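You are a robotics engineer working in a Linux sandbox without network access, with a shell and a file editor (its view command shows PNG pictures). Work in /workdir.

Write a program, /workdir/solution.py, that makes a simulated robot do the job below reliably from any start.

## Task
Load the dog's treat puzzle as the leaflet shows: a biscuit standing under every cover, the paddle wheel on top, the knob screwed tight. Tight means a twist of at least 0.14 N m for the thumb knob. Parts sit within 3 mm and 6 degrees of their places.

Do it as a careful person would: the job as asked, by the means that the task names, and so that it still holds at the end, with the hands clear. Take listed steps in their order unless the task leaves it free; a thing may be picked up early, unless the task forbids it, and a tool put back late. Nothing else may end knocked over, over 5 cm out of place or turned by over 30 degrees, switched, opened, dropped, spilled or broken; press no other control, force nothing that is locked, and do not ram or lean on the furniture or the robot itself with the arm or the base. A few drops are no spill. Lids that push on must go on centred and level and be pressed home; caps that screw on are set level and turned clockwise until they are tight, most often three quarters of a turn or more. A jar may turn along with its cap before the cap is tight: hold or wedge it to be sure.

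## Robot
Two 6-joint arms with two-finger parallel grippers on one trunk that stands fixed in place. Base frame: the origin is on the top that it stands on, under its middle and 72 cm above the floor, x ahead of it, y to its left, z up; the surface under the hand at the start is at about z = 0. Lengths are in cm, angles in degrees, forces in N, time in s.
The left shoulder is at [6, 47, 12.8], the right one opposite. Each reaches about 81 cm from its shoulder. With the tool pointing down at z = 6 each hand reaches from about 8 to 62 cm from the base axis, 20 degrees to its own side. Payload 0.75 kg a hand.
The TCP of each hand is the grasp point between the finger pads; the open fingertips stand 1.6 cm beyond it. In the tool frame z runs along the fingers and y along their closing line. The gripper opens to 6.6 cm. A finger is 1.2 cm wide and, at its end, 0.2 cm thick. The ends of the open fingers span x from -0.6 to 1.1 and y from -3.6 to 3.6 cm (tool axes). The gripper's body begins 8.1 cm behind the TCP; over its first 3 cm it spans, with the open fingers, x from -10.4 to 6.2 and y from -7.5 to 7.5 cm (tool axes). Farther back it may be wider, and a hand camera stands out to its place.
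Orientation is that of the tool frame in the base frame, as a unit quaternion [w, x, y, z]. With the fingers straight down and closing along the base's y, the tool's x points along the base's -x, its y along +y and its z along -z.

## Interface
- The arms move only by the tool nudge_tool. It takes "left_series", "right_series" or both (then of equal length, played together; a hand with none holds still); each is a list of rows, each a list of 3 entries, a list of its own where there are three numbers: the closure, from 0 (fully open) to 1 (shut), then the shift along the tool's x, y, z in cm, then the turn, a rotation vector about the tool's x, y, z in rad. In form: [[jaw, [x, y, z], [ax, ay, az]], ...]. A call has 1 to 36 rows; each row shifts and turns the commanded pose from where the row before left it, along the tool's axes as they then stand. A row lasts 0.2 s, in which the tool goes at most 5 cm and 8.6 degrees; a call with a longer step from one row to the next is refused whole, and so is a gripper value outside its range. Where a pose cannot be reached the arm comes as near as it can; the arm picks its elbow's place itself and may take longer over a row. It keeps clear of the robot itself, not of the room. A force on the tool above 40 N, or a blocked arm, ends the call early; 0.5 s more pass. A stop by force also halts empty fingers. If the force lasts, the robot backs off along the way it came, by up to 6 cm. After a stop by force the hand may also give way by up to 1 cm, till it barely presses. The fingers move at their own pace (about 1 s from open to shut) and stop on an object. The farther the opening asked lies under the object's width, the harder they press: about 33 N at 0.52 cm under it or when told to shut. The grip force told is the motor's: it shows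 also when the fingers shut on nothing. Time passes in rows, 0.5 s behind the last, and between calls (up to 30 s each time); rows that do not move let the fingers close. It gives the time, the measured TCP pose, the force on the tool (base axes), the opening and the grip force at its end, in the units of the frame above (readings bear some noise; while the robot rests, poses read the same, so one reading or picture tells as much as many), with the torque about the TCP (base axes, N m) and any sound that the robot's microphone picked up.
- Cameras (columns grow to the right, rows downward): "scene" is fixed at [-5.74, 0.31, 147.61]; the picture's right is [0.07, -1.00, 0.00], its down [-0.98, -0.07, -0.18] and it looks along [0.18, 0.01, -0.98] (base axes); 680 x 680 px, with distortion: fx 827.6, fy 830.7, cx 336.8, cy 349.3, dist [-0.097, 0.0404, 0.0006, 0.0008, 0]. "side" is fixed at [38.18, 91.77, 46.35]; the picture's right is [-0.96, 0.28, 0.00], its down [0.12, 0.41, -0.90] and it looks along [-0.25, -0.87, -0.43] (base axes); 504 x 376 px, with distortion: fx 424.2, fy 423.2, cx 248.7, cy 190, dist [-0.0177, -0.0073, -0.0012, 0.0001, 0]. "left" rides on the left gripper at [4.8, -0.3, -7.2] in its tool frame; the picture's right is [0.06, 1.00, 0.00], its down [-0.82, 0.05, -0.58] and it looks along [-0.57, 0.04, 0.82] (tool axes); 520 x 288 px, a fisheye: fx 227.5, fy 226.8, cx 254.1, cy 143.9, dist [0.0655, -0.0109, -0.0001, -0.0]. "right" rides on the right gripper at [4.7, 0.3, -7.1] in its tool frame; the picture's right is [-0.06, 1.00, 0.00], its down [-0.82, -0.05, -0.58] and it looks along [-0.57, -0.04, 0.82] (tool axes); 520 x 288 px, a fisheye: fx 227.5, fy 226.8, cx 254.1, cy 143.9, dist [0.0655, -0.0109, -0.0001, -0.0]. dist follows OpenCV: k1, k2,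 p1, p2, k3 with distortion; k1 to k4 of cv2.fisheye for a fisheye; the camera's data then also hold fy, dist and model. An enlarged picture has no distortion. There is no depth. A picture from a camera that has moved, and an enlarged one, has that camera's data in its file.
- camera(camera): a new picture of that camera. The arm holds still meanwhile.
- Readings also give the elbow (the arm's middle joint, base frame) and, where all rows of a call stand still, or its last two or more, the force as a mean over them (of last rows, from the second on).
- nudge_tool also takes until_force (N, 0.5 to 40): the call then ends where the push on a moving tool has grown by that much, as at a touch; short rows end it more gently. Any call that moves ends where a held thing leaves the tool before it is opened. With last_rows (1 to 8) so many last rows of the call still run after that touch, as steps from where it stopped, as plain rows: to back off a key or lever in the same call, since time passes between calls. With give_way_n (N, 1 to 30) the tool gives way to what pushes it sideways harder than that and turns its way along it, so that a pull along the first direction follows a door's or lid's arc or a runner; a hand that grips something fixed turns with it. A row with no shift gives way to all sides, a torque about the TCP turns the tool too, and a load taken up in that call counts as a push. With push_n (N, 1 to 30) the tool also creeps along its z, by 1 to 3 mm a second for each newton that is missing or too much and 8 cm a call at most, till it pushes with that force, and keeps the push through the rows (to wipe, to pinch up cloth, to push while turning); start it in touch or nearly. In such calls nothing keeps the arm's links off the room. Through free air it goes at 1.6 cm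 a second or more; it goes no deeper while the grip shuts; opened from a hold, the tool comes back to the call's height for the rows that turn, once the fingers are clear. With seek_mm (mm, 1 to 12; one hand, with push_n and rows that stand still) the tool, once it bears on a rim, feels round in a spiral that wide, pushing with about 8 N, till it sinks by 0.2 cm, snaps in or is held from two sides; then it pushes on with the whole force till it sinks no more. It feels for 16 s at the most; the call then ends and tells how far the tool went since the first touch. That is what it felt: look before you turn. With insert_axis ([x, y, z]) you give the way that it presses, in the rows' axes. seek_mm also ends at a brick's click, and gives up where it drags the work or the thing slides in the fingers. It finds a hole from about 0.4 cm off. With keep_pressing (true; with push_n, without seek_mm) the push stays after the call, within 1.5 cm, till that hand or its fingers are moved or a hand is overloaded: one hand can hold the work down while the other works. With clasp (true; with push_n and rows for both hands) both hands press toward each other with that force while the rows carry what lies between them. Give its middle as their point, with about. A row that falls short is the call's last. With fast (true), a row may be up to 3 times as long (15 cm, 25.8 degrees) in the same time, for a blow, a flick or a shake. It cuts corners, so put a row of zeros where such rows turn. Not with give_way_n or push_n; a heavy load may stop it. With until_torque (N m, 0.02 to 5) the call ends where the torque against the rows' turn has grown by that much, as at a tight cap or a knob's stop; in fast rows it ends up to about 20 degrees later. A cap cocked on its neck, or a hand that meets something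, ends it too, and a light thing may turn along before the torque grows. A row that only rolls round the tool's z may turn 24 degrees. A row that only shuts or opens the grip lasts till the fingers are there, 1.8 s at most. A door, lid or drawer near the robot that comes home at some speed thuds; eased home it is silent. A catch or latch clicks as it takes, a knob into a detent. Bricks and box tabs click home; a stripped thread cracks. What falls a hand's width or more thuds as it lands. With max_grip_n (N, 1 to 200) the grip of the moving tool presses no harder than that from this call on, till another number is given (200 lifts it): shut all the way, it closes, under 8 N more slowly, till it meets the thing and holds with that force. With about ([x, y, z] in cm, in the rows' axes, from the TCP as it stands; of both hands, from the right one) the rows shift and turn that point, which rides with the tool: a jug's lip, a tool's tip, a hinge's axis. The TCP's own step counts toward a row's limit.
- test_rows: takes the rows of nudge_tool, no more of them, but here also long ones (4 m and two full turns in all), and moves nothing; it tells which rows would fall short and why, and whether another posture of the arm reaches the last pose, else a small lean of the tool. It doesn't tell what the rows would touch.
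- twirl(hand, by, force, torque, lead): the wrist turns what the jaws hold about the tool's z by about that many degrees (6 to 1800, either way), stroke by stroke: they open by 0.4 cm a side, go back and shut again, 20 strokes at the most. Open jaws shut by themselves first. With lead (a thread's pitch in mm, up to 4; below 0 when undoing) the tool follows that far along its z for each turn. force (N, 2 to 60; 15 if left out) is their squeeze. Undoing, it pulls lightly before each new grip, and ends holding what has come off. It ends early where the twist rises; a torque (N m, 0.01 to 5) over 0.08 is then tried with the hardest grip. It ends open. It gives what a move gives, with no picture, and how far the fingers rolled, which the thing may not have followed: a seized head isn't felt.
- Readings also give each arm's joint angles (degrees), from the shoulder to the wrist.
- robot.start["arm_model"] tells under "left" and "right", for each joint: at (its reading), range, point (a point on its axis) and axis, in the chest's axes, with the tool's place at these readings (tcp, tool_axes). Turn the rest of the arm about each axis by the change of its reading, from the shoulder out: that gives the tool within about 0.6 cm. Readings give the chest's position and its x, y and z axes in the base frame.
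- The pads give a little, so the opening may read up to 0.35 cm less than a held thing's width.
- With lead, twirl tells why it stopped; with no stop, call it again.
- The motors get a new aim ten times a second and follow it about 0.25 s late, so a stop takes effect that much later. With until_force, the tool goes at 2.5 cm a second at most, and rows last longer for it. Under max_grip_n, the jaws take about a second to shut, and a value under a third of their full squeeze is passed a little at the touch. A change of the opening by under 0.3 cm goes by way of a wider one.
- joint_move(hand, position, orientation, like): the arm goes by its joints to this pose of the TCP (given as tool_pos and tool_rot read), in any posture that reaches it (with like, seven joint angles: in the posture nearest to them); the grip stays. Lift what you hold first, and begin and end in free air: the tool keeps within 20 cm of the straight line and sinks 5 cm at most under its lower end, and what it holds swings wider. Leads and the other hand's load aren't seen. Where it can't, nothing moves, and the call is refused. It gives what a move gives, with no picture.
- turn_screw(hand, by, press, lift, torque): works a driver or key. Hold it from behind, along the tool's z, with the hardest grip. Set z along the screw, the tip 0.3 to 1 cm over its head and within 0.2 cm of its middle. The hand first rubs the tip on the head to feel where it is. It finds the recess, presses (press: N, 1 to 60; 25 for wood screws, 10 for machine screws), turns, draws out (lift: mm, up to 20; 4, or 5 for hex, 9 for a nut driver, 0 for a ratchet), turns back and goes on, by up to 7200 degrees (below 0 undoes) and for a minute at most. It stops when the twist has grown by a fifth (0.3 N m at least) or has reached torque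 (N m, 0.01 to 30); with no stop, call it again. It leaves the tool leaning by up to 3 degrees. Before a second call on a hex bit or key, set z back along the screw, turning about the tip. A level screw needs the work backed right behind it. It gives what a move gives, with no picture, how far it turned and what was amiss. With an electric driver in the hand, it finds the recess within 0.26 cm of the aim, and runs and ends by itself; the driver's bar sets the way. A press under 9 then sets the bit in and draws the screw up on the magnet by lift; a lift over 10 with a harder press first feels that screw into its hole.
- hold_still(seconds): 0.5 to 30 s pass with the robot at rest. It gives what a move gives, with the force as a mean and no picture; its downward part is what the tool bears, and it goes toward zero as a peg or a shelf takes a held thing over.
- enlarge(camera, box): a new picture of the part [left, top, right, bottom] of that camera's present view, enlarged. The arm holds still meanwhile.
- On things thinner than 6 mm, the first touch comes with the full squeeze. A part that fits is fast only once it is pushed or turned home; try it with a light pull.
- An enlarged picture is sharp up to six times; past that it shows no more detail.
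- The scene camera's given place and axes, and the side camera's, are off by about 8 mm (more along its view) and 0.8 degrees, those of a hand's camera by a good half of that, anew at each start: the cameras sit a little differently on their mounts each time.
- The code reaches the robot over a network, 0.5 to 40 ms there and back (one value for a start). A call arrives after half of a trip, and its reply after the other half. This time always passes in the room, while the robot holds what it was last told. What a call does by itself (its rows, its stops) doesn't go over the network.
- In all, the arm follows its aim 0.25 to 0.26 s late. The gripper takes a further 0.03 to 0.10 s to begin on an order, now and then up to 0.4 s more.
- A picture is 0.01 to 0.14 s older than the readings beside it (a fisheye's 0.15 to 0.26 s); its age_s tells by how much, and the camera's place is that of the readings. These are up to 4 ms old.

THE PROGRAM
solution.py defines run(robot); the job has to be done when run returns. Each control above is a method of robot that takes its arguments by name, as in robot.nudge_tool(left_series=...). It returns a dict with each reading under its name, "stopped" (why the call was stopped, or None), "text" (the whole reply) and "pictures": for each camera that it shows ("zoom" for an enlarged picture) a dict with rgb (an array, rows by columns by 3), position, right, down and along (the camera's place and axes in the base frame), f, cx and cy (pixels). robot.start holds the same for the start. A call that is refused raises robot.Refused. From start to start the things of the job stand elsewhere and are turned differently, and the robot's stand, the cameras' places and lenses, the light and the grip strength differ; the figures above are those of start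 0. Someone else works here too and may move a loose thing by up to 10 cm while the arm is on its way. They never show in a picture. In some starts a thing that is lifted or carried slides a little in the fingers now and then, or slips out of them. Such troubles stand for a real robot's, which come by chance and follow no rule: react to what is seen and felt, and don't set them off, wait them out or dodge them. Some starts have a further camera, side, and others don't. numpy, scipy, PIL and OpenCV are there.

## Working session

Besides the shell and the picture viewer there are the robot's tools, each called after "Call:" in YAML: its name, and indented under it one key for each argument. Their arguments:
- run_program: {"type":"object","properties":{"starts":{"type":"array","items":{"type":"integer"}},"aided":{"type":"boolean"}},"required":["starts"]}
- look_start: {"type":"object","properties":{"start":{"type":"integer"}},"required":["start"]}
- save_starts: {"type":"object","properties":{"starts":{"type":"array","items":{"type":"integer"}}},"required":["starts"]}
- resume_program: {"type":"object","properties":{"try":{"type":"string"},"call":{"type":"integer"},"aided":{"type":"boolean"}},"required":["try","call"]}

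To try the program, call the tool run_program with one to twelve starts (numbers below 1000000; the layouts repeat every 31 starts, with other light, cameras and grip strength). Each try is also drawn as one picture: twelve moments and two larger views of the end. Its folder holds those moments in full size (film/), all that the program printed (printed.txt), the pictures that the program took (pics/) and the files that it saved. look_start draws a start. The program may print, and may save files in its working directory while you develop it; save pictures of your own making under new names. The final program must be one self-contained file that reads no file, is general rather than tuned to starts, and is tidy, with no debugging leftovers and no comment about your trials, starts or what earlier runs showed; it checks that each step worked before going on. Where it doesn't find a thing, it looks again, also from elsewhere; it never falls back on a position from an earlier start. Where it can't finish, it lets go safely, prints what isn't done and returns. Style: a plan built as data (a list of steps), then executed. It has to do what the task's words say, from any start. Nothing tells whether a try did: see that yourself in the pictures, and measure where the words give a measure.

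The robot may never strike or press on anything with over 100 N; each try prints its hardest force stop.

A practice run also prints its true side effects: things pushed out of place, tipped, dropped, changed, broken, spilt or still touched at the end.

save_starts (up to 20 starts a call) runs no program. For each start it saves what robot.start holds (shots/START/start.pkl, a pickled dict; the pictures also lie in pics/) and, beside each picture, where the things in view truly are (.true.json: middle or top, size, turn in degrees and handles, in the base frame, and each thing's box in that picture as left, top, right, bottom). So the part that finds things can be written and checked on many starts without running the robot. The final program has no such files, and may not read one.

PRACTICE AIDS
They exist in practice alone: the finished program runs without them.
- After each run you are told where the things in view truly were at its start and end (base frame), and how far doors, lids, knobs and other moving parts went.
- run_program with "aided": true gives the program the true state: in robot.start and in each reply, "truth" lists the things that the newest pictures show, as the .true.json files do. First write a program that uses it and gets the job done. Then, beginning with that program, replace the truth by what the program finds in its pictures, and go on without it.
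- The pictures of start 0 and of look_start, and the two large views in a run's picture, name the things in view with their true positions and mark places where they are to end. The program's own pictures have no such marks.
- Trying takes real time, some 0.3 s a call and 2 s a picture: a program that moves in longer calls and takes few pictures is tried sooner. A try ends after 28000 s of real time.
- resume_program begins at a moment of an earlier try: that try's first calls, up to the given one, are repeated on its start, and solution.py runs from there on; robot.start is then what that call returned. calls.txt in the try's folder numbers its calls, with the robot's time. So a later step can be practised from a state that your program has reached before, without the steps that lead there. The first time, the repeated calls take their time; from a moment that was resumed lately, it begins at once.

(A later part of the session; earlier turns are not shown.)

```bash
cd /workdir; cat dev/p3_vision.py dev/p4_parts.py
```

```text
# ---------------------------------------------------------------- pictures

# Colours as log(red / green) and log(blue / green), relative to the table's wood.
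HUES = {"teal": (-0.95, 0.22), "red": (0.94, 0.14), "orange": (0.46, -0.49), "yellow": (0.02, -0.89),
        "blue": (-0.51, 0.72), "tan": (0.2, -0.36), "core": (0.42, 0.14)}
WOOD = (0.13, -0.16, 4.84)


def ramp(values, low, high):
    return np.clip((values - low) / (high - low), 0, 1)


class Picture:
    """A camera picture with its lens and the camera's pose; points are in the camera's axes."""

    def __init__(self, raw, wood=WOOD):
        self.rgb = raw["rgb"].astype(np.float32)
        self.focal = np.array([raw["f"], raw.get("fy", raw["f"])])
        self.centre = np.array([raw["cx"], raw["cy"]])
        self.fisheye = np.array(raw["dist"], float) if raw.get("model") == "fisheye" else None
        self.wood = np.array(wood)
        self.camera = np.eye(4)
        self.size = np.array(self.rgb.shape[1::-1])
        self.blocked = np.zeros(self.rgb.shape[:2], np.uint8)

    def pixels(self, points):
        side, depth = points[..., :2], points[..., 2:]
        if self.fisheye is None:
            return side / np.maximum(depth, 1e-3) * self.focal + self.centre
        radius = np.linalg.norm(side, axis=-1, keepdims=True) + 1e-9
        angle = np.minimum(np.arctan2(radius, depth), 1.5)
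        bent = angle * np.polyval(np.r_[self.fisheye[::-1], 1], angle ** 2)
        return side * bent / radius * self.focal + self.centre

    def rays(self, pixels):
        side = (np.asarray(pixels, float) - self.centre) / self.focal
        if self.fisheye is None:
            return unit(np.concatenate([side, np.ones_like(side[..., :1])], -1))
        bent = np.linalg.norm(side, axis=-1, keepdims=True) + 1e-9
        angle = bent
        for _ in range(6):
            angle = bent / np.polyval(np.r_[self.fisheye[::-1], 1], angle ** 2)
        return np.concatenate([side / bent * np.sin(angle), np.cos(angle)], -1)

    def colours(self, pixels):
        at = [pixels[..., 1], pixels[..., 0]]
        return np.stack([map_coordinates(self.rgb[..., c], at, order=1, mode="nearest") for c in range(3)], -1)

    def inside(self, pixels, border=2):
        return np.all((pixels >= border) & (pixels <= self.size - 1 - border), -1)

    def free(self, pixels, mask=None):
        """Which pixels lie in the picture and are not hidden."""
        at = np.clip(np.rint(pixels), 0, self.size - 1).astype(int)
        return self.inside(pixels) & ((self.blocked if mask is None else mask)[at[..., 1], at[..., 0]] == 0)

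    def paint(self, mask, corners, margin=0.0):
        """Mark the outline of a convex body in a mask, wider by a margin in cm."""
        corners = corners[corners[:, 2] > 0.5]
        if len(corners) < 3:
            return
        points, _ = along(outline(corners), 0.3)
        polygon = np.clip(np.rint(self.pixels(points)), -4000, 4000).astype(np.int32)
        cv2.fillPoly(mask, [polygon], 1)
        if margin:
            width = 2 * margin * self.focal[0] / np.linalg.norm(corners, axis=1).mean()
            cv2.polylines(mask, [polygon], True, 1, int(max(2, round(width))))

    def tones(self, rgb):
        """Hue (two values) and log brightness, relative to the wood."""
        log = np.log(rgb + 4)
        return (log[..., 0] - log[..., 1] - self.wood[0], log[..., 2] - log[..., 1] - self.wood[1],
                log.mean(-1) - self.wood[2])

    def likeness(self, colour, rgb):
        """How much each pixel looks like a named colour, from 0 to 1."""
        a, b, light = self.tones(rgb)
        if colour == "cream":
            return ramp(a, -0.55, -0.25) * ramp(-b, -0.5, -0.3)
        if colour == "ivory":
            return ramp(b - a + 0.35 * light, 0.04, 0.24)
        if colour == "black":
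            return ramp(-light, 0.15, 0.6) * ramp(b - a, 0.05, 0.28) * ramp(a, -0.6, -0.4) * ramp(-b, -0.62, -0.48)
        if colour == "dark":
            return ramp(-light, -0.4, 1.6)
        if colour == "steel":
            return ramp(a, -0.65, -0.3)
        hue = np.array(HUES[colour])
        strength = np.hypot(*hue)
        along_hue = (a * hue[0] + b * hue[1]) / strength ** 2
        across = np.abs(a * hue[1] - b * hue[0]) / strength
        return ramp(along_hue, 0.22, 0.7) * ramp(-across / (0.1 + 0.25 * strength * np.maximum(along_hue, 0.3)), -1.6, -0.8)


def outline(corners):
    """The corners of a convex body that form its silhouette, in order."""
    flat = corners[:, :2] / np.maximum(corners[:, 2:], 0.3)
    return corners[cv2.convexHull((flat * 1000).astype(np.float32), returnPoints=False)[:, 0]]


def along(loop, step):
    """Evenly spaced points on a closed polygon and the direction at each."""
    edges = np.roll(loop, -1, 0) - loop
    lengths = np.linalg.norm(edges, axis=1) + 1e-9
    ends = np.cumsum(lengths)
    count = int(np.clip(ends[-1] / step, 16, 400))
    at = (np.arange(count) + 0.5) * ends[-1] / count
    index = np.minimum(np.searchsorted(ends, at), len(loop) - 1)
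    ahead = edges[index] / lengths[index, None]
    return loop[index] + ahead * (at - ends[index] + lengths[index])[:, None], ahead


# ---------------------------------------------------------------- fitting models to edges

# A convex body or, with a facing direction, a flat mark. A colour that begins
# with "-" surrounds the piece instead of filling it; "any" takes every edge.
Piece = namedtuple("Piece", "corners colour weight facing", defaults=(1.0, None))
Fit = namedtuple("Fit", "pose seen share information")
NUDGES = [twisted(np.eye(4), 1e-4 * axis) for axis in np.eye(6)]


def edge_samples(picture, pieces, pose):
    """The visible outline points of a model: position, pixel, outward normal, piece."""
    hidden = picture.blocked.copy()
    placed = [apply(pose, piece.corners) for piece in pieces]
    nearness = [np.linalg.norm(corners.mean(0)) + 1e3 * (np.ptp(piece.corners[:, 0]) > 20) - 4 * (piece.facing is not None)
                for piece, corners in zip(pieces, placed)]
    heights = [-round(piece.corners[:, 2].max() + 0.3 * (piece.facing is not None), 1) for piece in pieces]
    samples = []
    for index in sorted(range(len(pieces)), key=lambda i: (heights[i], nearness[i])):
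        piece, corners = pieces[index], placed[index]
        middle = corners.mean(0)
        if corners[:, 2].max() < 1 or (piece.facing is not None and (pose[:3, :3] @ piece.facing) @ unit(middle) > -0.25):
            continue
        if piece.colour:
            points, ahead = along(outline(corners), np.linalg.norm(middle) * 2.5 / (picture.focal[0] * 227) ** 0.5)
            pixels = picture.pixels(points)
            tangent = unit(picture.pixels(points + 0.01 * ahead) - pixels)
            normal = np.c_[tangent[:, 1], -tangent[:, 0]]
            keep = picture.free(pixels, hidden) & (points[:, 2] > 1)
            if keep.any():
                samples.append((points[keep], pixels[keep], normal[keep], piece))
        if piece.facing is None:
            picture.paint(hidden, corners, 0.08)
    return samples


def find_edges(picture, pixels, normal, colour, reach):
    """Along each normal, the offset of the edge where the colour ends, and its clearness.

    Gloss and shade wash colours out, so within a short reach an edge of any sort counts too."""
    soft = 1.0 if picture.fisheye is not None else 1.4
    offsets = np.arange(-reach - 3 * soft, reach + 3 * soft + 0.1, 0.5)
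    line = pixels[:, None] + offsets[None, :, None] * normal[:, None]
    tangent = np.c_[-normal[:, 1], normal[:, 0]][:, None]
    rgb = sum(picture.colours(line + k * soft * tangent) for k in (-1, 0, 1)) / 3
    drop = np.linalg.norm(gaussian_filter1d(np.log(rgb + 8), 2 * soft, axis=1, order=1, mode="nearest"), axis=2) * 10 * soft
    if colour != "any":
        like = picture.likeness(colour.lstrip("-"), rgb) * (-1 if colour[0] == "-" else 1)
        fading = -gaussian_filter1d(like, 2.4 * soft, axis=1, order=1, mode="nearest") * 6 * soft
        drop = fading + 0.25 * ramp(drop, 0.15, 0.5) * (reach < 4 * soft)
    usable = picture.free(line) & (np.abs(offsets) <= reach)
    best = np.argmax(drop * usable * np.exp(-0.5 * (offsets / (0.8 * reach)) ** 2), 1)
    rows = np.arange(len(best))
    slope = np.linalg.norm(gaussian_filter1d(rgb, 1.4, axis=1, order=1, mode="nearest"), axis=2)
    near = np.abs(offsets - offsets[best][:, None]) <= 1.5 * soft
    peak = np.clip(np.argmax(slope * near, 1), 1, len(offsets) - 2)
    before, top, after = slope[rows, peak - 1], slope[rows, peak], slope[rows, peak + 1]
    true_peak = (top >= before) & (top >= after)
    fine = offsets[peak] + 0.25 * np.clip((before - after) / np.minimum(before - 2 * top + after, -1e-6), -1, 1)
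    clear = ramp(drop[rows, best] * usable[rows, best], 0.1, 0.4) * np.where(true_peak, 1, 0.4)
    return np.where(true_peak, fine, offsets[best]), clear


class Matches:
    """A model's outline points, paired with edges that lie within so many pixels in one picture."""

    def __init__(self, picture, pieces, pose, width):
        self.picture, self.width = picture, width
        local = inverse(picture.camera) @ pose
        columns = [(np.zeros((0, 3)), np.zeros((0, 2)), np.zeros((0, 2)), [], [])]
        for points, pixels, normal, piece in edge_samples(picture, pieces, local):
            offset, clear = find_edges(picture, pixels, normal, piece.colour, width)
            columns.append((apply(inverse(local), points), pixels + offset[:, None] * normal, normal, clear,
                            np.full(len(clear), piece.weight)))
        self.points, self.found, self.normal, self.clear, self.trust = map(np.concatenate, zip(*columns))

    def misfit(self, pose):
        """How far each point lies from its edge, in widths."""
        pixels = self.picture.pixels(apply(inverse(self.picture.camera) @ pose, self.points))
        return np.sum((pixels - self.found) * self.normal, 1) / self.width


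def fit_model(pictures, pieces, guess, prior, reach):
    """A model's pose from its edges, which are sought within reach cm of a guess with this information matrix."""
    pose = guess
    for progress in np.linspace(0, 1, 5):
        views = []
        for picture in pictures:
            fine = 2.0 if picture.fisheye is not None else 3.0
            coarse = max(reach * picture.focal[0] / np.linalg.norm(picture.camera[:3, 3] - guess[:3, 3]), fine + 1)
            views.append(Matches(picture, pieces, pose, coarse * (fine / coarse) ** progress))
        clear, trust = np.concatenate([view.clear for view in views]), np.concatenate([view.trust for view in views])
        if len(clear) < 8:
            return Fit(guess, 0, 0.0, prior)

        def misfit(candidate):
            return np.concatenate([view.misfit(candidate) for view in views])

        error = misfit(pose)
        jacobian = np.array([(misfit(pose @ nudge) - error) / 1e-4 for nudge in NUDGES]).T
        for shrink in (0.7, 0.4, 0.25):
            weight = trust * clear / (1 + (error / shrink) ** 2) ** 2 / 0.6 ** 2
            information = jacobian.T @ (jacobian * weight[:, None]) + prior
            pose = twisted(pose, np.linalg.solve(information, prior @ twist_to(pose, guess) - jacobian.T @ (weight * error)))
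            error = misfit(pose)
    good = (np.abs(error) < 0.5) & (clear > 0.3)
    fit = Fit(pose, int(good.sum()), float(np.average(good, weights=trust)), information)
    LOG(None, "fit", pictures=pictures, pieces=pieces, guess=guess, prior=prior, reach=reach, fit=fit)  #DEV
    return fit

# ---------------------------------------------------------------- the puzzle's parts

# Every part has its origin in the middle of its foot and its axis along z; lengths are in cm.
DECK, SPIGOT_TOP, POST_TOP = 2.0, 3.135, 8.5
BOARD_RADIUS, WELL_CIRCLE = 12.435, 8.4
WELL_SIDES = (0, 4, 6, 0, 4, 6)
WELLS = [turn("z", 60 * k) @ [WELL_CIRCLE, 0, 0] for k in range(6)]
BOARD = [Piece(prism(0, BOARD_RADIUS, 0, DECK, 0.3), "teal"), Piece(prism(0, 0.405, 7.55, POST_TOP, 0.11, drop=0.3), "steel")]
for well, sides in zip(WELLS, WELL_SIDES):
    BOARD += [Piece(prism(sides, 1.6, DECK, SPIGOT_TOP, 0.07) + well, "cream"),
              Piece(ring(0, 1.127, SPIGOT_TOP) + well, "dark", facing=UP)]


@dataclass(eq=False)
class Kind:
    name: str
    colour: str
    pieces: list
    radius: float  # of the circle round its body
    height: float
    width: float  # between the fingers
    pinch: float  # the height at which the fingers take it
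    period: int  # it looks the same after this turn; 0 for any turn


def cover(name, colour, sides, radius):
    return Kind(name, colour, [Piece(prism(sides, 1.96, 0, 3.45, 0.1), colour)], radius, 3.5, 4.0, 1.85, sides and 360 // sides)


def lobed(bottom, top, bevel):
    return np.vstack([prism(12, 0.6, bottom, top, bevel) + turn("z", 60 * k) @ [1.25, 0, 0] for k in range(6)])


def blade(degrees):
    flat = np.vstack([ring(24, 1.52, 0) + [8.42, 0, 0], [[1.3, 0.87, 0], [1.3, -0.87, 0]]])
    return np.vstack([flat, flat + 0.5 * UP]) @ turn("z", degrees).T


BISCUIT = Kind("biscuit", "tan", [Piece(prism(0, 0.955, 0, 2.6, 0.155, 0.155), "tan"), Piece(ring(0, 0.49, 2.6), "core", facing=UP),
                                  Piece(ring(0, 0.49, 0), "core", facing=-UP)], 0.95, 2.6, 1.9, 1.75, 0)
COVERS = {0: cover("round cover", "blue", 0, 2.0), 4: cover("square cover", "orange", 4, 2.8),
          6: cover("hexagonal cover", "yellow", 6, 2.3)}
HUB = Kind("spinner hub", "ivory", [Piece(prism(0, 1.5, 0, 3.9), "any", 0.5), Piece(ring(0, 1.5, 3.9), "-dark", facing=UP),
                                    Piece(ring(0, 0.45, 3.9), "dark", 0.5, UP)], 1.5, 3.9, 3.0, 2.2, 0)
WHEEL = Kind("paddle wheel", "red", [Piece(prism(0, 1.84, 0, 1.6), "red"), Piece(ring(0, 0.43, 1.6), "dark", facing=UP)]
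             + [Piece(blade(degrees), "red") for degrees in (0, 120, 240)], 1.85, 1.6, 3.7, 1.2, 120)
KNOB = Kind("thumb knob", "black", [Piece(lobed(0.45, 1.9, 0.15), "black")], 1.85, 1.9, 3.7, 1.0, 60)
KIT = [BISCUIT] * 6 + list(COVERS.values()) * 2 + [HUB, WHEEL, KNOB]


@dataclass(eq=False)
class Place:
    """A part's pose on the board, and the height of what it has to pass on its way down."""
    kind: Kind
    pose: np.ndarray
    threshold: float


WELL_PLACES = [Place(BISCUIT, frame(well + DECK * UP), SPIGOT_TOP) for well in WELLS]
COVER_PLACES = [Place(COVERS[sides], frame(well + DECK * UP), DECK + BISCUIT.height) for well, sides in zip(WELLS, WELL_SIDES)]
HUB_PLACE = Place(HUB, frame(DECK * UP), POST_TOP)
WHEEL_PLACE = Place(WHEEL, frame((DECK + HUB.height) * UP, turn("z", 90)), POST_TOP)
KNOB_PLACE = Place(KNOB, frame((DECK + HUB.height + WHEEL.height) * UP), POST_TOP)

FINGER_TIP = [(x, y, 1.41) for x in (-0.08, 0.896) for y in (-0.07, 0.083)]
FINGER_END = FINGER_TIP + [(x, y, -2.0) for x in (-1.173, 1.55) for y in (0.195, 1.647)]
FINGER = FINGER_TIP + [(x, y, -3.6) for x in (-1.7, 1.86) for y in (0.3, 2.4)]
FINGER_ROOT = [(x, y, z) for x in (-2.0, 2.1) for y in (0.3, 3.6) for z in (-3.7, -6.9)]


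def both_fingers(corners, gap):
    """A finger's corners on either side, in the tool's axes."""
    return [(np.array(corners) + [0, gap / 2, 0]) * [1, side, 1] for side in (1, -1)]
```

```bash
cd /workdir; cat dev/p5_arm.py dev/p6_find.py
```

```text
# ---------------------------------------------------------------- one arm with its gripper and camera

FULL_GAP = 6.6
# Joint offsets (degrees), shift of the base (cm), shift (cm) and lean (degrees) of the tool.
ERROR_MEAN = np.array([0, 0, 0, 0, 0, 0, 0, 0, -0.2, 0, 0, 0, 0, 0])
ERROR_SPREAD = np.array([2, 2, 2, 2, 2, 2, 0.6, 0.4, 0.4, 0.12, 0.12, 0.12, 0.4, 0.4])
# A retreat by so many degrees takes each joint through the play that its friction leaves.
RUN_UP = np.array([1.1, 2.5, 2.4, 1.3, 1.3, 1.3])
SHORT = "out of reach"


class Trouble(Exception):
    """A step did not go as planned."""


def camera_pose(raw):
    axes = np.array([raw["right"], raw["down"], raw["along"]], float).T
    return frame(raw["position"], Rotation.from_matrix(axes).as_matrix())


class Arm:
    """Poses are true ones; joint angles are those that the motors read."""

    def __init__(self, robot, side):
        start = robot.start
        self.robot, self.side = robot, side
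        self.sign = 1 if side == "left" else -1
        self.shoulder = frame(np.add(start["chest position"], start["arm_model"][side]["point"][1]))
        self.adjust(ERROR_MEAN)
        self.read(start)
        self.aim = self.joints
        self.lead = np.zeros((2, 6))
        self.jaw = 0.0
        self.held = self.grip = None
        self.shunned = []
        self.wood = WOOD
        self.given_mount = self.mount = inverse(self.shoulder @ chain(self.joints)) @ camera_pose(start["pictures"][side])
        self.lens = Picture(start["pictures"][side])

    def adjust(self, errors):
        self.errors = errors
        self.base = shifted(self.shoulder, errors[6:9])
        self.flange = frame(errors[9:12], spin(np.radians([errors[12], errors[13], 0])))

    def tool(self, joints=None):
        return self.base @ chain((self.joints if joints is None else joints) + self.errors[:6]) @ self.flange

    def joints_for(self, poses, **options):
        return unchain(inverse(self.base) @ poses @ inverse(self.flange), **options) - self.errors[:6]

    def read(self, reply):
        w, x, y, z = reply[self.side + "_tool_rot"]
        pose = frame(reply[self.side + "_tool_pos"], Rotation.from_quat([x, y, z, w]).as_matrix())
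        self.joints = unchain(inverse(self.shoulder) @ pose)
        self.gap = reply[self.side + "_finger_gap"]
        self.reply = reply

    def rows(self, path):
        poses = chain(np.vstack([self.aim, path]))
        steps = [twist_to(here, there) for here, there in zip(poses, poses[1:])]
        return [[self.jaw, step[:3].tolist(), step[3:].tolist()] for step in steps]

    def paced(self, waypoints, pace):
        """Joint angles along the waypoints, one for each row, with about pace cm between them."""
        corners = np.vstack([self.aim, waypoints])
        fine = np.vstack([np.linspace(a, b, 12, endpoint=False) for a, b in zip(corners, corners[1:])] + [corners[-1]])
        poses = chain(fine)
        shift = np.linalg.norm(np.diff(poses[:, :3, 3], axis=0), axis=1)
        swing = np.linalg.norm(np.diff(poses[:, :3, :3], axis=0), axis=(1, 2)) / np.sqrt(2)
        way = np.r_[0, np.cumsum(np.maximum(shift / pace, swing / 0.135) + 1e-9)]
        marks = np.linspace(0, way[-1], int(way[-1]) + 2)[1:]
        return np.array([np.interp(marks, way, column) for column in fine.T]).T

    def can_follow(self, waypoints):
        try:
            reply = self.robot.test_rows(**{self.side + "_series": self.rows(waypoints)})
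        except self.robot.Refused:
            return False
        return "would fall short" not in reply["text"]

    def play(self, path, **options):
        """Follow joint angles row by row; tells why the motion was cut short, if it was."""
        path = np.asarray(path)
        for first in range(0, len(path), 36):
            part = path[first:first + 36]
            self.read(self.robot.nudge_tool(**{self.side + "_series": self.rows(part)}, **options))
            LOG(self, "play", aim=part[-1], options=options)  #DEV
            stopped = self.reply["stopped"] or (SHORT if "out of reach" in self.reply["text"] else None)
            if stopped:
                self.aim = self.joints
                return stopped
            self.aim = part[-1]
        return None

    def move(self, waypoints, pace=4.0, rest=0):
        """A move through free air."""
        stopped = self.play(np.vstack([self.paced(waypoints, pace)] + [waypoints[-1]] * rest))
        if stopped == SHORT and np.abs(self.joints - waypoints[-1]).max() < 20:
            stopped = self.play(np.vstack([self.paced(waypoints[-1:], pace)] + [waypoints[-1]] * rest))
        if stopped:
            raise Trouble(f"the {self.side} arm's move was cut short ({stopped})")
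        self.aim = np.clip(self.aim, self.joints - RUN_UP, self.joints + RUN_UP)

    def set_gap(self, gap, **options):
        self.jaw = float(np.clip(1 - gap / FULL_GAP, 0, 1))
        self.play([self.aim], **options)

    def settle(self, pose, point, tolerance, tries=8):
        """Bring a point of the tool over its place, with each joint moving as it will in a descent.

        Friction then holds the same lag on the way down. Tells the remaining sideways error."""
        goal = self.joints_for(pose)
        sense = np.where(self.joints_for(shifted(pose, -UP)) - goal < -0.03, -1, 1)
        which = (sense > 0).astype(int), np.arange(6)
        for attempt in range(tries):
            end = goal + self.lead[which]
            back = end - sense * RUN_UP
            stopped = self.play(np.vstack([self.paced([back], 3.0), np.linspace(back, end, 4)]))
            if stopped:
                raise Trouble(f"the {self.side} arm's move was cut short ({stopped})")
            self.lead[which] = np.clip(self.lead[which] + (goal - self.joints) * (0.5 if attempt else 0.9), -3, 3)
            miss = apply(self.tool(), point) - apply(pose, point)
            LOG(self, "settle", miss=miss)  #DEV
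            if np.hypot(*miss[:2]) < tolerance * (1 + 0.12 * attempt) and abs(miss[2]) < 0.3:
                break
        return np.hypot(*miss[:2])

    def lower(self, depth, pace=0.4, **options):
        """Go straight down from where the tool is, or up by a depth below zero; tells how far it got."""
        start, lead = self.tool(), self.aim - self.joints
        depths = np.linspace(0, depth, int(abs(depth) / pace) + 2)[1:]
        self.play(self.joints_for(np.array([shifted(start, -d * UP) for d in depths])) + lead, **options)
        return start[2, 3] - self.tool()[2, 3]

    def look(self, target=None, size=None):
        """A picture from the hand; with a target and its size in cm, an enlarged one."""
        if target is None:
            reply = self.robot.camera(camera=self.side)
        else:
            point = apply(inverse(self.tool() @ self.mount), target)
            half = int(np.clip(0.5 * size * self.lens.focal[0] / np.linalg.norm(point), 50, self.lens.size[1] // 2))
            middle = np.clip(self.lens.pixels(point), half, self.lens.size - half).astype(int)
            reply = self.robot.enlarge(camera=self.side, box=np.r_[middle - half, middle + half].tolist())
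        raw = next(iter(reply["pictures"].values()))
        picture = Picture(raw, self.wood)
        picture.joints = unchain(inverse(self.shoulder) @ camera_pose(raw) @ inverse(self.given_mount))
        picture.camera = self.tool(picture.joints) @ self.mount
        for corners in both_fingers(FINGER, self.gap) + both_fingers(FINGER_ROOT, self.gap):
            picture.paint(picture.blocked, apply(inverse(self.mount), corners), 0.08)
        LOG(self, "look", raw=raw, picture=picture, truth=reply.get("truth"))  #DEV
        return picture

    def find_mount(self):
        """Where the camera truly sits, from where it sees the open fingers; tells whether they were seen."""
        picture = self.look(apply(self.tool(), [0.4, 0, 0.3]), 8.2)
        picture.camera = self.given_mount
        rays = picture.rays(np.dstack(np.meshgrid(*map(np.arange, picture.size)))) @ self.given_mount[:3, :3].T
        picture.blocked[:] = (-rays[..., 0] > 0.85 * rays[..., 2]) | (np.abs(rays[..., 1]) > 0.62 * rays[..., 2])
        pieces = [Piece(corners, "dark") for corners in both_fingers(FINGER_END, self.gap)]
        fit = fit_model([picture], pieces, np.eye(4), belief(0.4, 0.4), 1.0)
        if fit.share > 0.6:
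            self.mount = inverse(fit.pose) @ self.given_mount
        return fit.share > 0.6

# ---------------------------------------------------------------- finding things

CELL = 0.4
TABLE = np.dstack(np.meshgrid(np.arange(-4, 56, CELL), np.arange(-56, 56, CELL), [0.0], indexing="ij"))
LYING = turn("y", 90)
TRUNK = (-1, 0)
# Upright cylinders (x, y, radius, height): the robot's own trunk and the feet of its arms.
ROBOT_BODY = [(0, 0, 5.5, 5), (*TRUNK, 3.5, 80), (6, 47, 10.5, 8.7), (6, -47, 10.5, 8.7), (6, 47, 6, 18), (6, -47, 6, 18)]


class Thing:
    """A part of the puzzle, where it was last seen, and the place on the board that it fills."""

    def __init__(self, kind, pose):
        self.kind, self.pose, self.place = kind, pose, None

    def middle(self):
        return apply(self.pose, UP * self.kind.height / 2)

    def cylinders(self):
        """Upright cylinders (x, y, radius, height) that cover it."""
        kind, pose = self.kind, self.pose
        if tilt_of(pose) > 45:
            return [(x, y, kind.radius, z + kind.radius) for x, y, z in apply(pose, np.outer([0.25, 0.75], UP * kind.height))]
        blades = [turn("z", angle) @ [reach, 0, 0.5] for angle in (0, 120, 240) for reach in (3.2, 5, 6.7, 8.4) if kind is WHEEL]
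        return [(*pose[:2, 3], kind.radius, pose[2, 3] + kind.height)] + [(*apply(pose, b)[:2], 1.3, apply(pose, b)[2]) for b in blades]


def seen_at(picture, points):
    """The colours at points of the room, and which of them are in view."""
    local = apply(inverse(picture.camera), points)
    pixels = picture.pixels(local)
    return picture.colours(pixels), picture.free(pixels) & (local[..., 2] > 1)


def disc(inner, outer):
    """A filter for the mean over a ring of table cells."""
    count = int(outer / CELL) + 1
    radius = np.hypot(*np.mgrid[-count:count + 1, -count:count + 1]) * CELL
    inside = (radius >= inner) & (radius <= outer)
    return inside / inside.sum()


def mean_over(cells, inner, outer):
    return cv2.filter2D(cells.astype(float), -1, disc(inner, outer), borderType=cv2.BORDER_CONSTANT)


def wood_of(pictures):
    """The table's colour as a camera shows it."""
    samples = []
    for picture in pictures:
        rgb, shown = seen_at(picture, TABLE[20:120:3, 20:-20:3])
        a, b, light = picture.tones(rgb)
        samples.append(np.stack([a, b, light], -1)[shown & (np.abs(a) < 0.3) & (np.abs(b) < 0.3)] + picture.wood)
    return np.median(np.vstack(samples), axis=0)


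def bare_table(pictures):
    """Which table cells have been seen to be plain wood."""
    votes = np.zeros(TABLE.shape[:2])
    for picture in pictures:
        rgb, shown = seen_at(picture, TABLE)
        a, b, _ = picture.tones(rgb)
        steep = unit(picture.camera[:3, 3] - TABLE)[..., 2] > 0.55
        votes += shown * steep * np.where((np.abs(a + b) < 0.15) & (a - b > -0.15) & (a - b < 0.3), 1, -0.7)
    return votes > 0


def find_board(picture, pieces=BOARD):
    """The board's pose in a picture that shows a good part of it, with nothing known beforehand."""
    rgb, shown = seen_at(picture, TABLE + DECK * UP)
    teal = (2 * picture.likeness("teal", rgb) - 1) * shown
    score = mean_over(teal, 0, BOARD_RADIUS - 0.4) - 0.4 * mean_over(teal, BOARD_RADIUS + 0.6, BOARD_RADIUS + 3.5)
    score *= TABLE[..., 0] < 48
    if score.max() < 0.45:
        return Fit(np.eye(4), 0, 0.0, None)
    middle = TABLE[np.unravel_index(np.argmax(score), score.shape)]
    rims = np.vstack([ring(8, 1.3, SPIGOT_TOP) + well for well in WELLS])
    guesses = [frame(middle + [x, y, 0], turn("z", yaw)) for yaw in range(0, 60, 3) for x in (-1, 0, 1) for y in (-1, 0, 1)]
    rgb, shown = seen_at(picture, np.array([apply(guess, rims) for guess in guesses]))
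    guess = guesses[np.argmax(np.sum(picture.likeness("cream", rgb) * shown, 1))]
    fits = [fit_model([picture], pieces, guess @ frame(axes=turn("z", yaw)), belief(2, 4), 1.2) for yaw in (0, 60, 120)]
    return max(fits, key=lambda fit: fit.share)


def calibrate(arms, views):
    """Fit the arms' errors to views (arm, picture, fit) of the board; gives its pose and each view's misfit."""
    clearest = max((fit for _, _, fit in views), key=lambda fit: fit.seen * fit.share ** 4).pose
    sights = []
    for arm, picture, fit in views:
        flip = frame(axes=turn("z", 180 * round(wrap(yaw_of(fit.pose) - yaw_of(clearest)) / 180)))
        covariance = 2 * np.linalg.inv(fit.information) + np.linalg.inv(belief(0.04, 0.1))
        sights.append((arm, picture.joints, inverse(picture.camera) @ fit.pose, flip, np.linalg.cholesky(np.linalg.inv(covariance)).T))

    def misfits(values):
        for arm, errors in zip(arms, values[3:].reshape(2, -1)):
            arm.adjust(ERROR_MEAN + ERROR_SPREAD * errors)
        board = frame([values[0], values[1], 0], turn("z", values[2]))
        return board, np.array([weight @ twist_to(seen, inverse(arm.tool(joints) @ arm.mount) @ board @ flip)
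                                for arm, joints, seen, flip, weight in sights])

    values = np.r_[clearest[:2, 3], yaw_of(clearest), np.zeros(2 * len(ERROR_MEAN))]
    for scale in (30, 3):
        values = least_squares(lambda v: np.r_[misfits(v)[1].ravel(), v[3:]], values, loss="cauchy", f_scale=scale, max_nfev=15).x
    board, errors = misfits(values)
    return board, np.sqrt(np.mean(errors ** 2, 1))


def postures(kind, middle):
    """The ways in which a part may rest with its middle over a point: lists of poses at all turns."""
    yaws = np.arange(0, kind.period or 1, 5)
    ways = [[frame([middle[0], middle[1], 0], turn("z", yaw)) for yaw in yaws]]
    if kind in (BISCUIT, HUB):
        lying = frame([-kind.height / 2, 0, kind.width / 2], LYING)
        ways.append([frame([middle[0], middle[1], 0], turn("z", yaw)) @ lying for yaw in range(0, 180, 10)])
    return ways


def fit_resting(pictures, kind, guess, reach):
    """A part's pose on the table or on something low."""
    slack = 0.5 if kind is BISCUIT else 0.25
    turning = 15 if kind.period or tilt_of(guess) > 45 else 0.1
    return fit_model(pictures, kind.pieces, guess, belief([1, 1, slack], [0.3, 0.3, turning], guess[:3, :3]), reach)


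def sightings(pictures, kind, allowed, wanted):
    """Fits of a kind of part wherever the pictures show a patch of its colour in the allowed cells, the best first."""
    level = {HUB: HUB.height, WHEEL: 0.6}.get(kind, kind.height / 2)
    radius = kind.width / 2 + (kind is WHEEL)
    scores, weights = [], []
    for picture in pictures:
        rgb, shown = seen_at(picture, TABLE + level * UP)
        like = picture.likeness(kind.colour, rgb) * shown
        scores.append(mean_over(like, 0, radius) - mean_over(like, radius + 1, radius + 2))
        steepness = unit(picture.camera[:3, 3] - TABLE - level * UP)[..., 2]
        weights.append(ramp(steepness, 0.4, 0.9) ** 2 * (mean_over(shown, 0, radius + 0.4) > 0.9))
    weights = np.array(weights)
    score = allowed * np.sum(scores * weights, 0) / (weights.sum(0) + 0.2)
    inner = np.vstack([0.9 * piece.corners[::3] + 0.1 * piece.corners.mean(0) for piece in kind.pieces])
    fits = []
    for _ in range(wanted + 8):
        cell = np.unravel_index(np.argmax(score), score.shape)
        if score[cell] < 0.18:
            break
        order = np.argsort(-weights[:, cell[0], cell[1]])
        views = [pictures[i] for i in order[:3] if weights[i][cell] > 0.15 * weights[order[0]][cell]]
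        tries = []
        for poses in postures(kind, TABLE[cell]):
            points = np.array([apply(pose, inner) for pose in poses])
            fill = 0
            for view in views:
                rgb, shown = seen_at(view, points)
                fill += np.sum(view.likeness(kind.colour, rgb) * shown, 1)
            tries.append(fit_resting(views, kind, poses[np.argmax(fill)], 0.8))
        fits.append(max(tries, key=lambda fit: fit.share))
        score *= np.linalg.norm(TABLE - TABLE[cell], axis=-1) > 1.8 * radius
        if sum(fit.share > 0.7 for fit in fits) >= wanted:
            break
    return sorted((fit for fit in fits if fit.share > 0.45 and fit.seen > 20), key=lambda fit: -fit.share)[:wanted]


def loose_parts(pictures, board, wanted):
    """The parts that lie about on the table, of the kinds in a list; the most striking colours come first."""
    allowed = (TABLE[..., 0] < 53) & (np.linalg.norm(TABLE - board[:3, 3], axis=-1) > BOARD_RADIUS)
    for x, y, radius, _ in ROBOT_BODY:
        allowed &= np.hypot(TABLE[..., 0] - x, TABLE[..., 1] - y) > radius
    things = []
    for kind in (WHEEL, *COVERS.values(), KNOB, HUB, BISCUIT):
        for fit in sightings(pictures, kind, allowed, wanted.count(kind)) if kind in wanted else []:
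            things.append(Thing(kind, fit.pose))
            LOG(None, "found", name=kind.name, fit=fit)  #DEV
            for x, y, radius, _ in things[-1].cylinders():
                allowed &= np.hypot(TABLE[..., 0] - x, TABLE[..., 1] - y) > radius + 0.5
    return things
```

```bash
cd /workdir; cat dev/p7_plan.py
```

```text
# ---------------------------------------------------------------- choosing grips and ways

PAD = np.array([0.4, 0.0, 1.0])
TRAVEL_HEIGHT = 14.5
CLEARANCE = 0.7
# The hand keeps before the leaflets, which lean back, and off the wall on the right.
FRONT, FRONT_SLOPE, RIGHT_WALL = 47.0, 0.3, -57.5
GRIPPER_BODY = np.array([(x, y, z) for x in (-2.5, 0, 2.5) for y in np.linspace(-7.5, 7.5, 7) for z in (-7.5, -11)]
                        + [(x, y, -15) for x in (-7, 0, 3) for y in (-3, 3)]
                        + [(x, y, z) for x, z in ((-5, -8.1), (-7.7, -8.1), (-10.4, -8.1), (-10.4, -11), (4.5, -7.3), (6.5, -6), (7.8, -8))
                           for y in (-2.4, 0, 2.4)])
FINGER_POINTS = np.array([(x, y, z) for z, low, high, thick in ((1.5, -0.15, 0.95, 0.15), (0.3, -0.5, 1.15, 0.6), (-1, -0.9, 1.4, 1.2),
                                                                (-2.3, -1.3, 1.6, 1.8), (-3.7, -2, 2.1, 3.4), (-5.5, -2, 2.1, 3.6))
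                          for x in (low, high) for y in (0.1, thick)])
TILTS = (0, 8, -8, 16, -16, 24, -24, 32, -32, 40, -40, 45, -45, 50, -50, 58, -58)


def grip_of(kind, tilt):
    """A part's pose in the tool's axes, with the tool leaning by tilt about the fingers' closing line."""
    axes = (turn("y", -tilt) @ DOWN).T
    return frame(PAD * [kind is not KNOB, 1, 1] - axes[:, 2] * kind.pinch, axes @ turn("z", 90 * (kind is not WHEEL)))


def likenesses(kind, pose):
    """The pose of a part at every turn about its axis that offers the fingers the same hold."""
    return pose @ frames(np.zeros(3), turns("z", np.arange(0, 360, {0: 15, 120: 60}.get(kind.period, kind.period))))


def tool_poses(kind, pose, grip):
    """Every pose of the tool at which it holds a part so, the part being at this pose."""
    return likenesses(kind, pose) @ inverse(grip)


def beyond(values, limit, scale):
    return (np.maximum(values - limit, 0) / scale) ** 2


def posture_cost(arm, joints):
    """How ill the arm's postures suit: near a joint's end, stretched out, at the trunk, or with the elbow at the wall."""
    waist, shoulder, elbow, roll, pitch, _ = np.moveaxis(joints, -1, 0)
    waist, shoulder = np.radians(waist), np.radians(shoulder)
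    corner = arm.shoulder[1, 3] + np.sin(waist) * (32.5 * np.sin(shoulder) - 2 * np.cos(shoulder)) - 3.5 * np.abs(np.cos(waist))
    wrist = UPPER_ARM * np.sin(shoulder + np.radians(CROOK)) + FOREARM * np.sin(shoulder + np.radians(elbow))
    trunk = np.array(TRUNK) - arm.shoulder[:2, 3]
    ahead, beside = trunk[0] * np.cos(waist) + trunk[1] * np.sin(waist), trunk[0] * np.sin(waist) - trunk[1] * np.cos(waist)
    cost = (beyond(-elbow, -45, 20) + beyond(elbow, 152, 3) + beyond(-pitch, -35, 15) + beyond(np.abs(roll), 30, 40) + beyond(pitch, 112, 12)
            + beyond(-corner, -RIGHT_WALL - 4, 1.0) + beyond(-np.hypot(beside, np.maximum(ahead - wrist, 0)), -10, 1.0))
    return np.where(np.all((joints > JOINT_RANGE[0]) & (joints < JOINT_RANGE[1]), -1), cost, np.inf)


def crowding(poses, gap, cylinders):
    """How close the gripper comes to the table, the room and the things that stand about."""
    shape = np.vstack(both_fingers(FINGER_POINTS, gap) + [GRIPPER_BODY])
    margin = np.where(shape[:, 2] > -3, 0.4, 1.3)
    x, y, z = np.moveaxis(poses[:, :3, :3] @ shape.T + poses[:, :3, 3:], 1, 0)
    front = np.maximum(FRONT, poses[:, 0, 3:] + 2.5)
    cost = (2 * beyond(0.75 * margin - z, 0, 0.6 * margin).max(1) + beyond(x - FRONT_SLOPE * z, front - 2, 1.5).max(1)
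            + beyond(-y, -RIGHT_WALL - 2.5, 1.0).max(1))
    for cx, cy, radius, height in cylinders:
        near = np.hypot(poses[:, 0, 3] - cx, poses[:, 1, 3] - cy) < radius + 16
        clearance = np.maximum(np.hypot(x[near] - cx, y[near] - cy) - radius, z[near] - height)
        cost[near] += 2 * beyond(margin - clearance, 0, margin).max(1)
    return cost


def pose_cost(arm, poses, gap, cylinders):
    """The cost of working at each of these tool poses, coming down on it from above."""
    higher = poses.copy()
    higher[:, 2, 3] += 3.5
    joints = arm.joints_for(poses)
    cost = np.maximum(posture_cost(arm, joints), posture_cost(arm, arm.joints_for(higher))) + (joints[:, 5] / 300) ** 2
    cost[(np.abs(poses[:, 2, 1]) > 0.12) | (poses[:, 2, 2] > -0.45)] = np.inf
    for shunned in arm.shunned:
        cost += 30 * np.exp(-np.sum((joints - shunned) ** 2, 1) / 12 ** 2)
    possible = cost < 50
    cost[possible] += crowding(poses[possible], gap, cylinders)
    # The camera should look down on the work.
    steepness = -(poses[:, :3, :3] @ arm.mount[:3, 2])[:, 2]
    return cost + beyond(-steepness, -0.75, 0.7)


def best_pose(arm, kind, pose, grip, cylinders):
    poses = tool_poses(kind, pose, grip)
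    cost = pose_cost(arm, poses, kind.width + 2 * CLEARANCE, cylinders)
    return cost.min(), poses[np.argmin(cost)]


def grip_costs(arms, kind, pose, cylinders):
    """The least cost, for each arm and tilt, of holding a part that is at this pose."""
    poses = np.array([tool_poses(kind, pose, grip_of(kind, tilt)) for tilt in TILTS])
    return np.array([pose_cost(arm, poses.reshape(-1, 4, 4), kind.width + 2 * CLEARANCE, cylinders).reshape(len(TILTS), -1).min(1)
                     for arm in arms]) + 0.5 * (np.array(TILTS) / 40) ** 2


def overhead(arm, pose, height=TRAVEL_HEIGHT):
    """Joint angles for the tool over a pose at some height, or as near to that as the arm and the wall allow."""
    raised = shifted(pose, UP * max(0, height - pose[2, 3]))
    outward = unit((raised[:3, 3] - HAND * raised[:3, 2] - arm.shoulder[:3, 3]) * [1, 1, 0])
    steps = np.arange(0, 14, 0.5)
    joints = arm.joints_for(np.array([shifted(raised, step * outward) for step in steps]), reach=59.8)
    joints = np.clip(joints, JOINT_RANGE[0] + 0.1, JOINT_RANGE[1] - 0.1)
    return joints[np.argmin(posture_cost(arm, joints) + 0.4 * steps)]


def nearest(poses, pose):
    return poses[np.argmin(np.linalg.norm((poses - pose)[:, :3, :3], axis=(1, 2)))]


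def route(arm, pose):
    """Waypoints from where the tool is to a pose: up, across above everything, and down."""
    here, goal = arm.tool(), arm.joints_for(pose, reach=60.4)
    step = twist_to(here, pose)
    if np.linalg.norm((pose - here)[:2, 3]) < 3.5 and np.linalg.norm(step[3:]) < 0.2:
        return [goal]
    first, last = overhead(arm, here), overhead(arm, pose)
    across = [overhead(arm, arm.tool(joints)) for joints in np.linspace(first, last, 7)[1:-1]]
    low = [arm.joints_for(shifted(end, UP * np.clip(TRAVEL_HEIGHT - end[2, 3], 0, 3.5)), reach=60.4) for end in (here, pose)]
    return [low[0], first, *across, last, low[1], goal]
```

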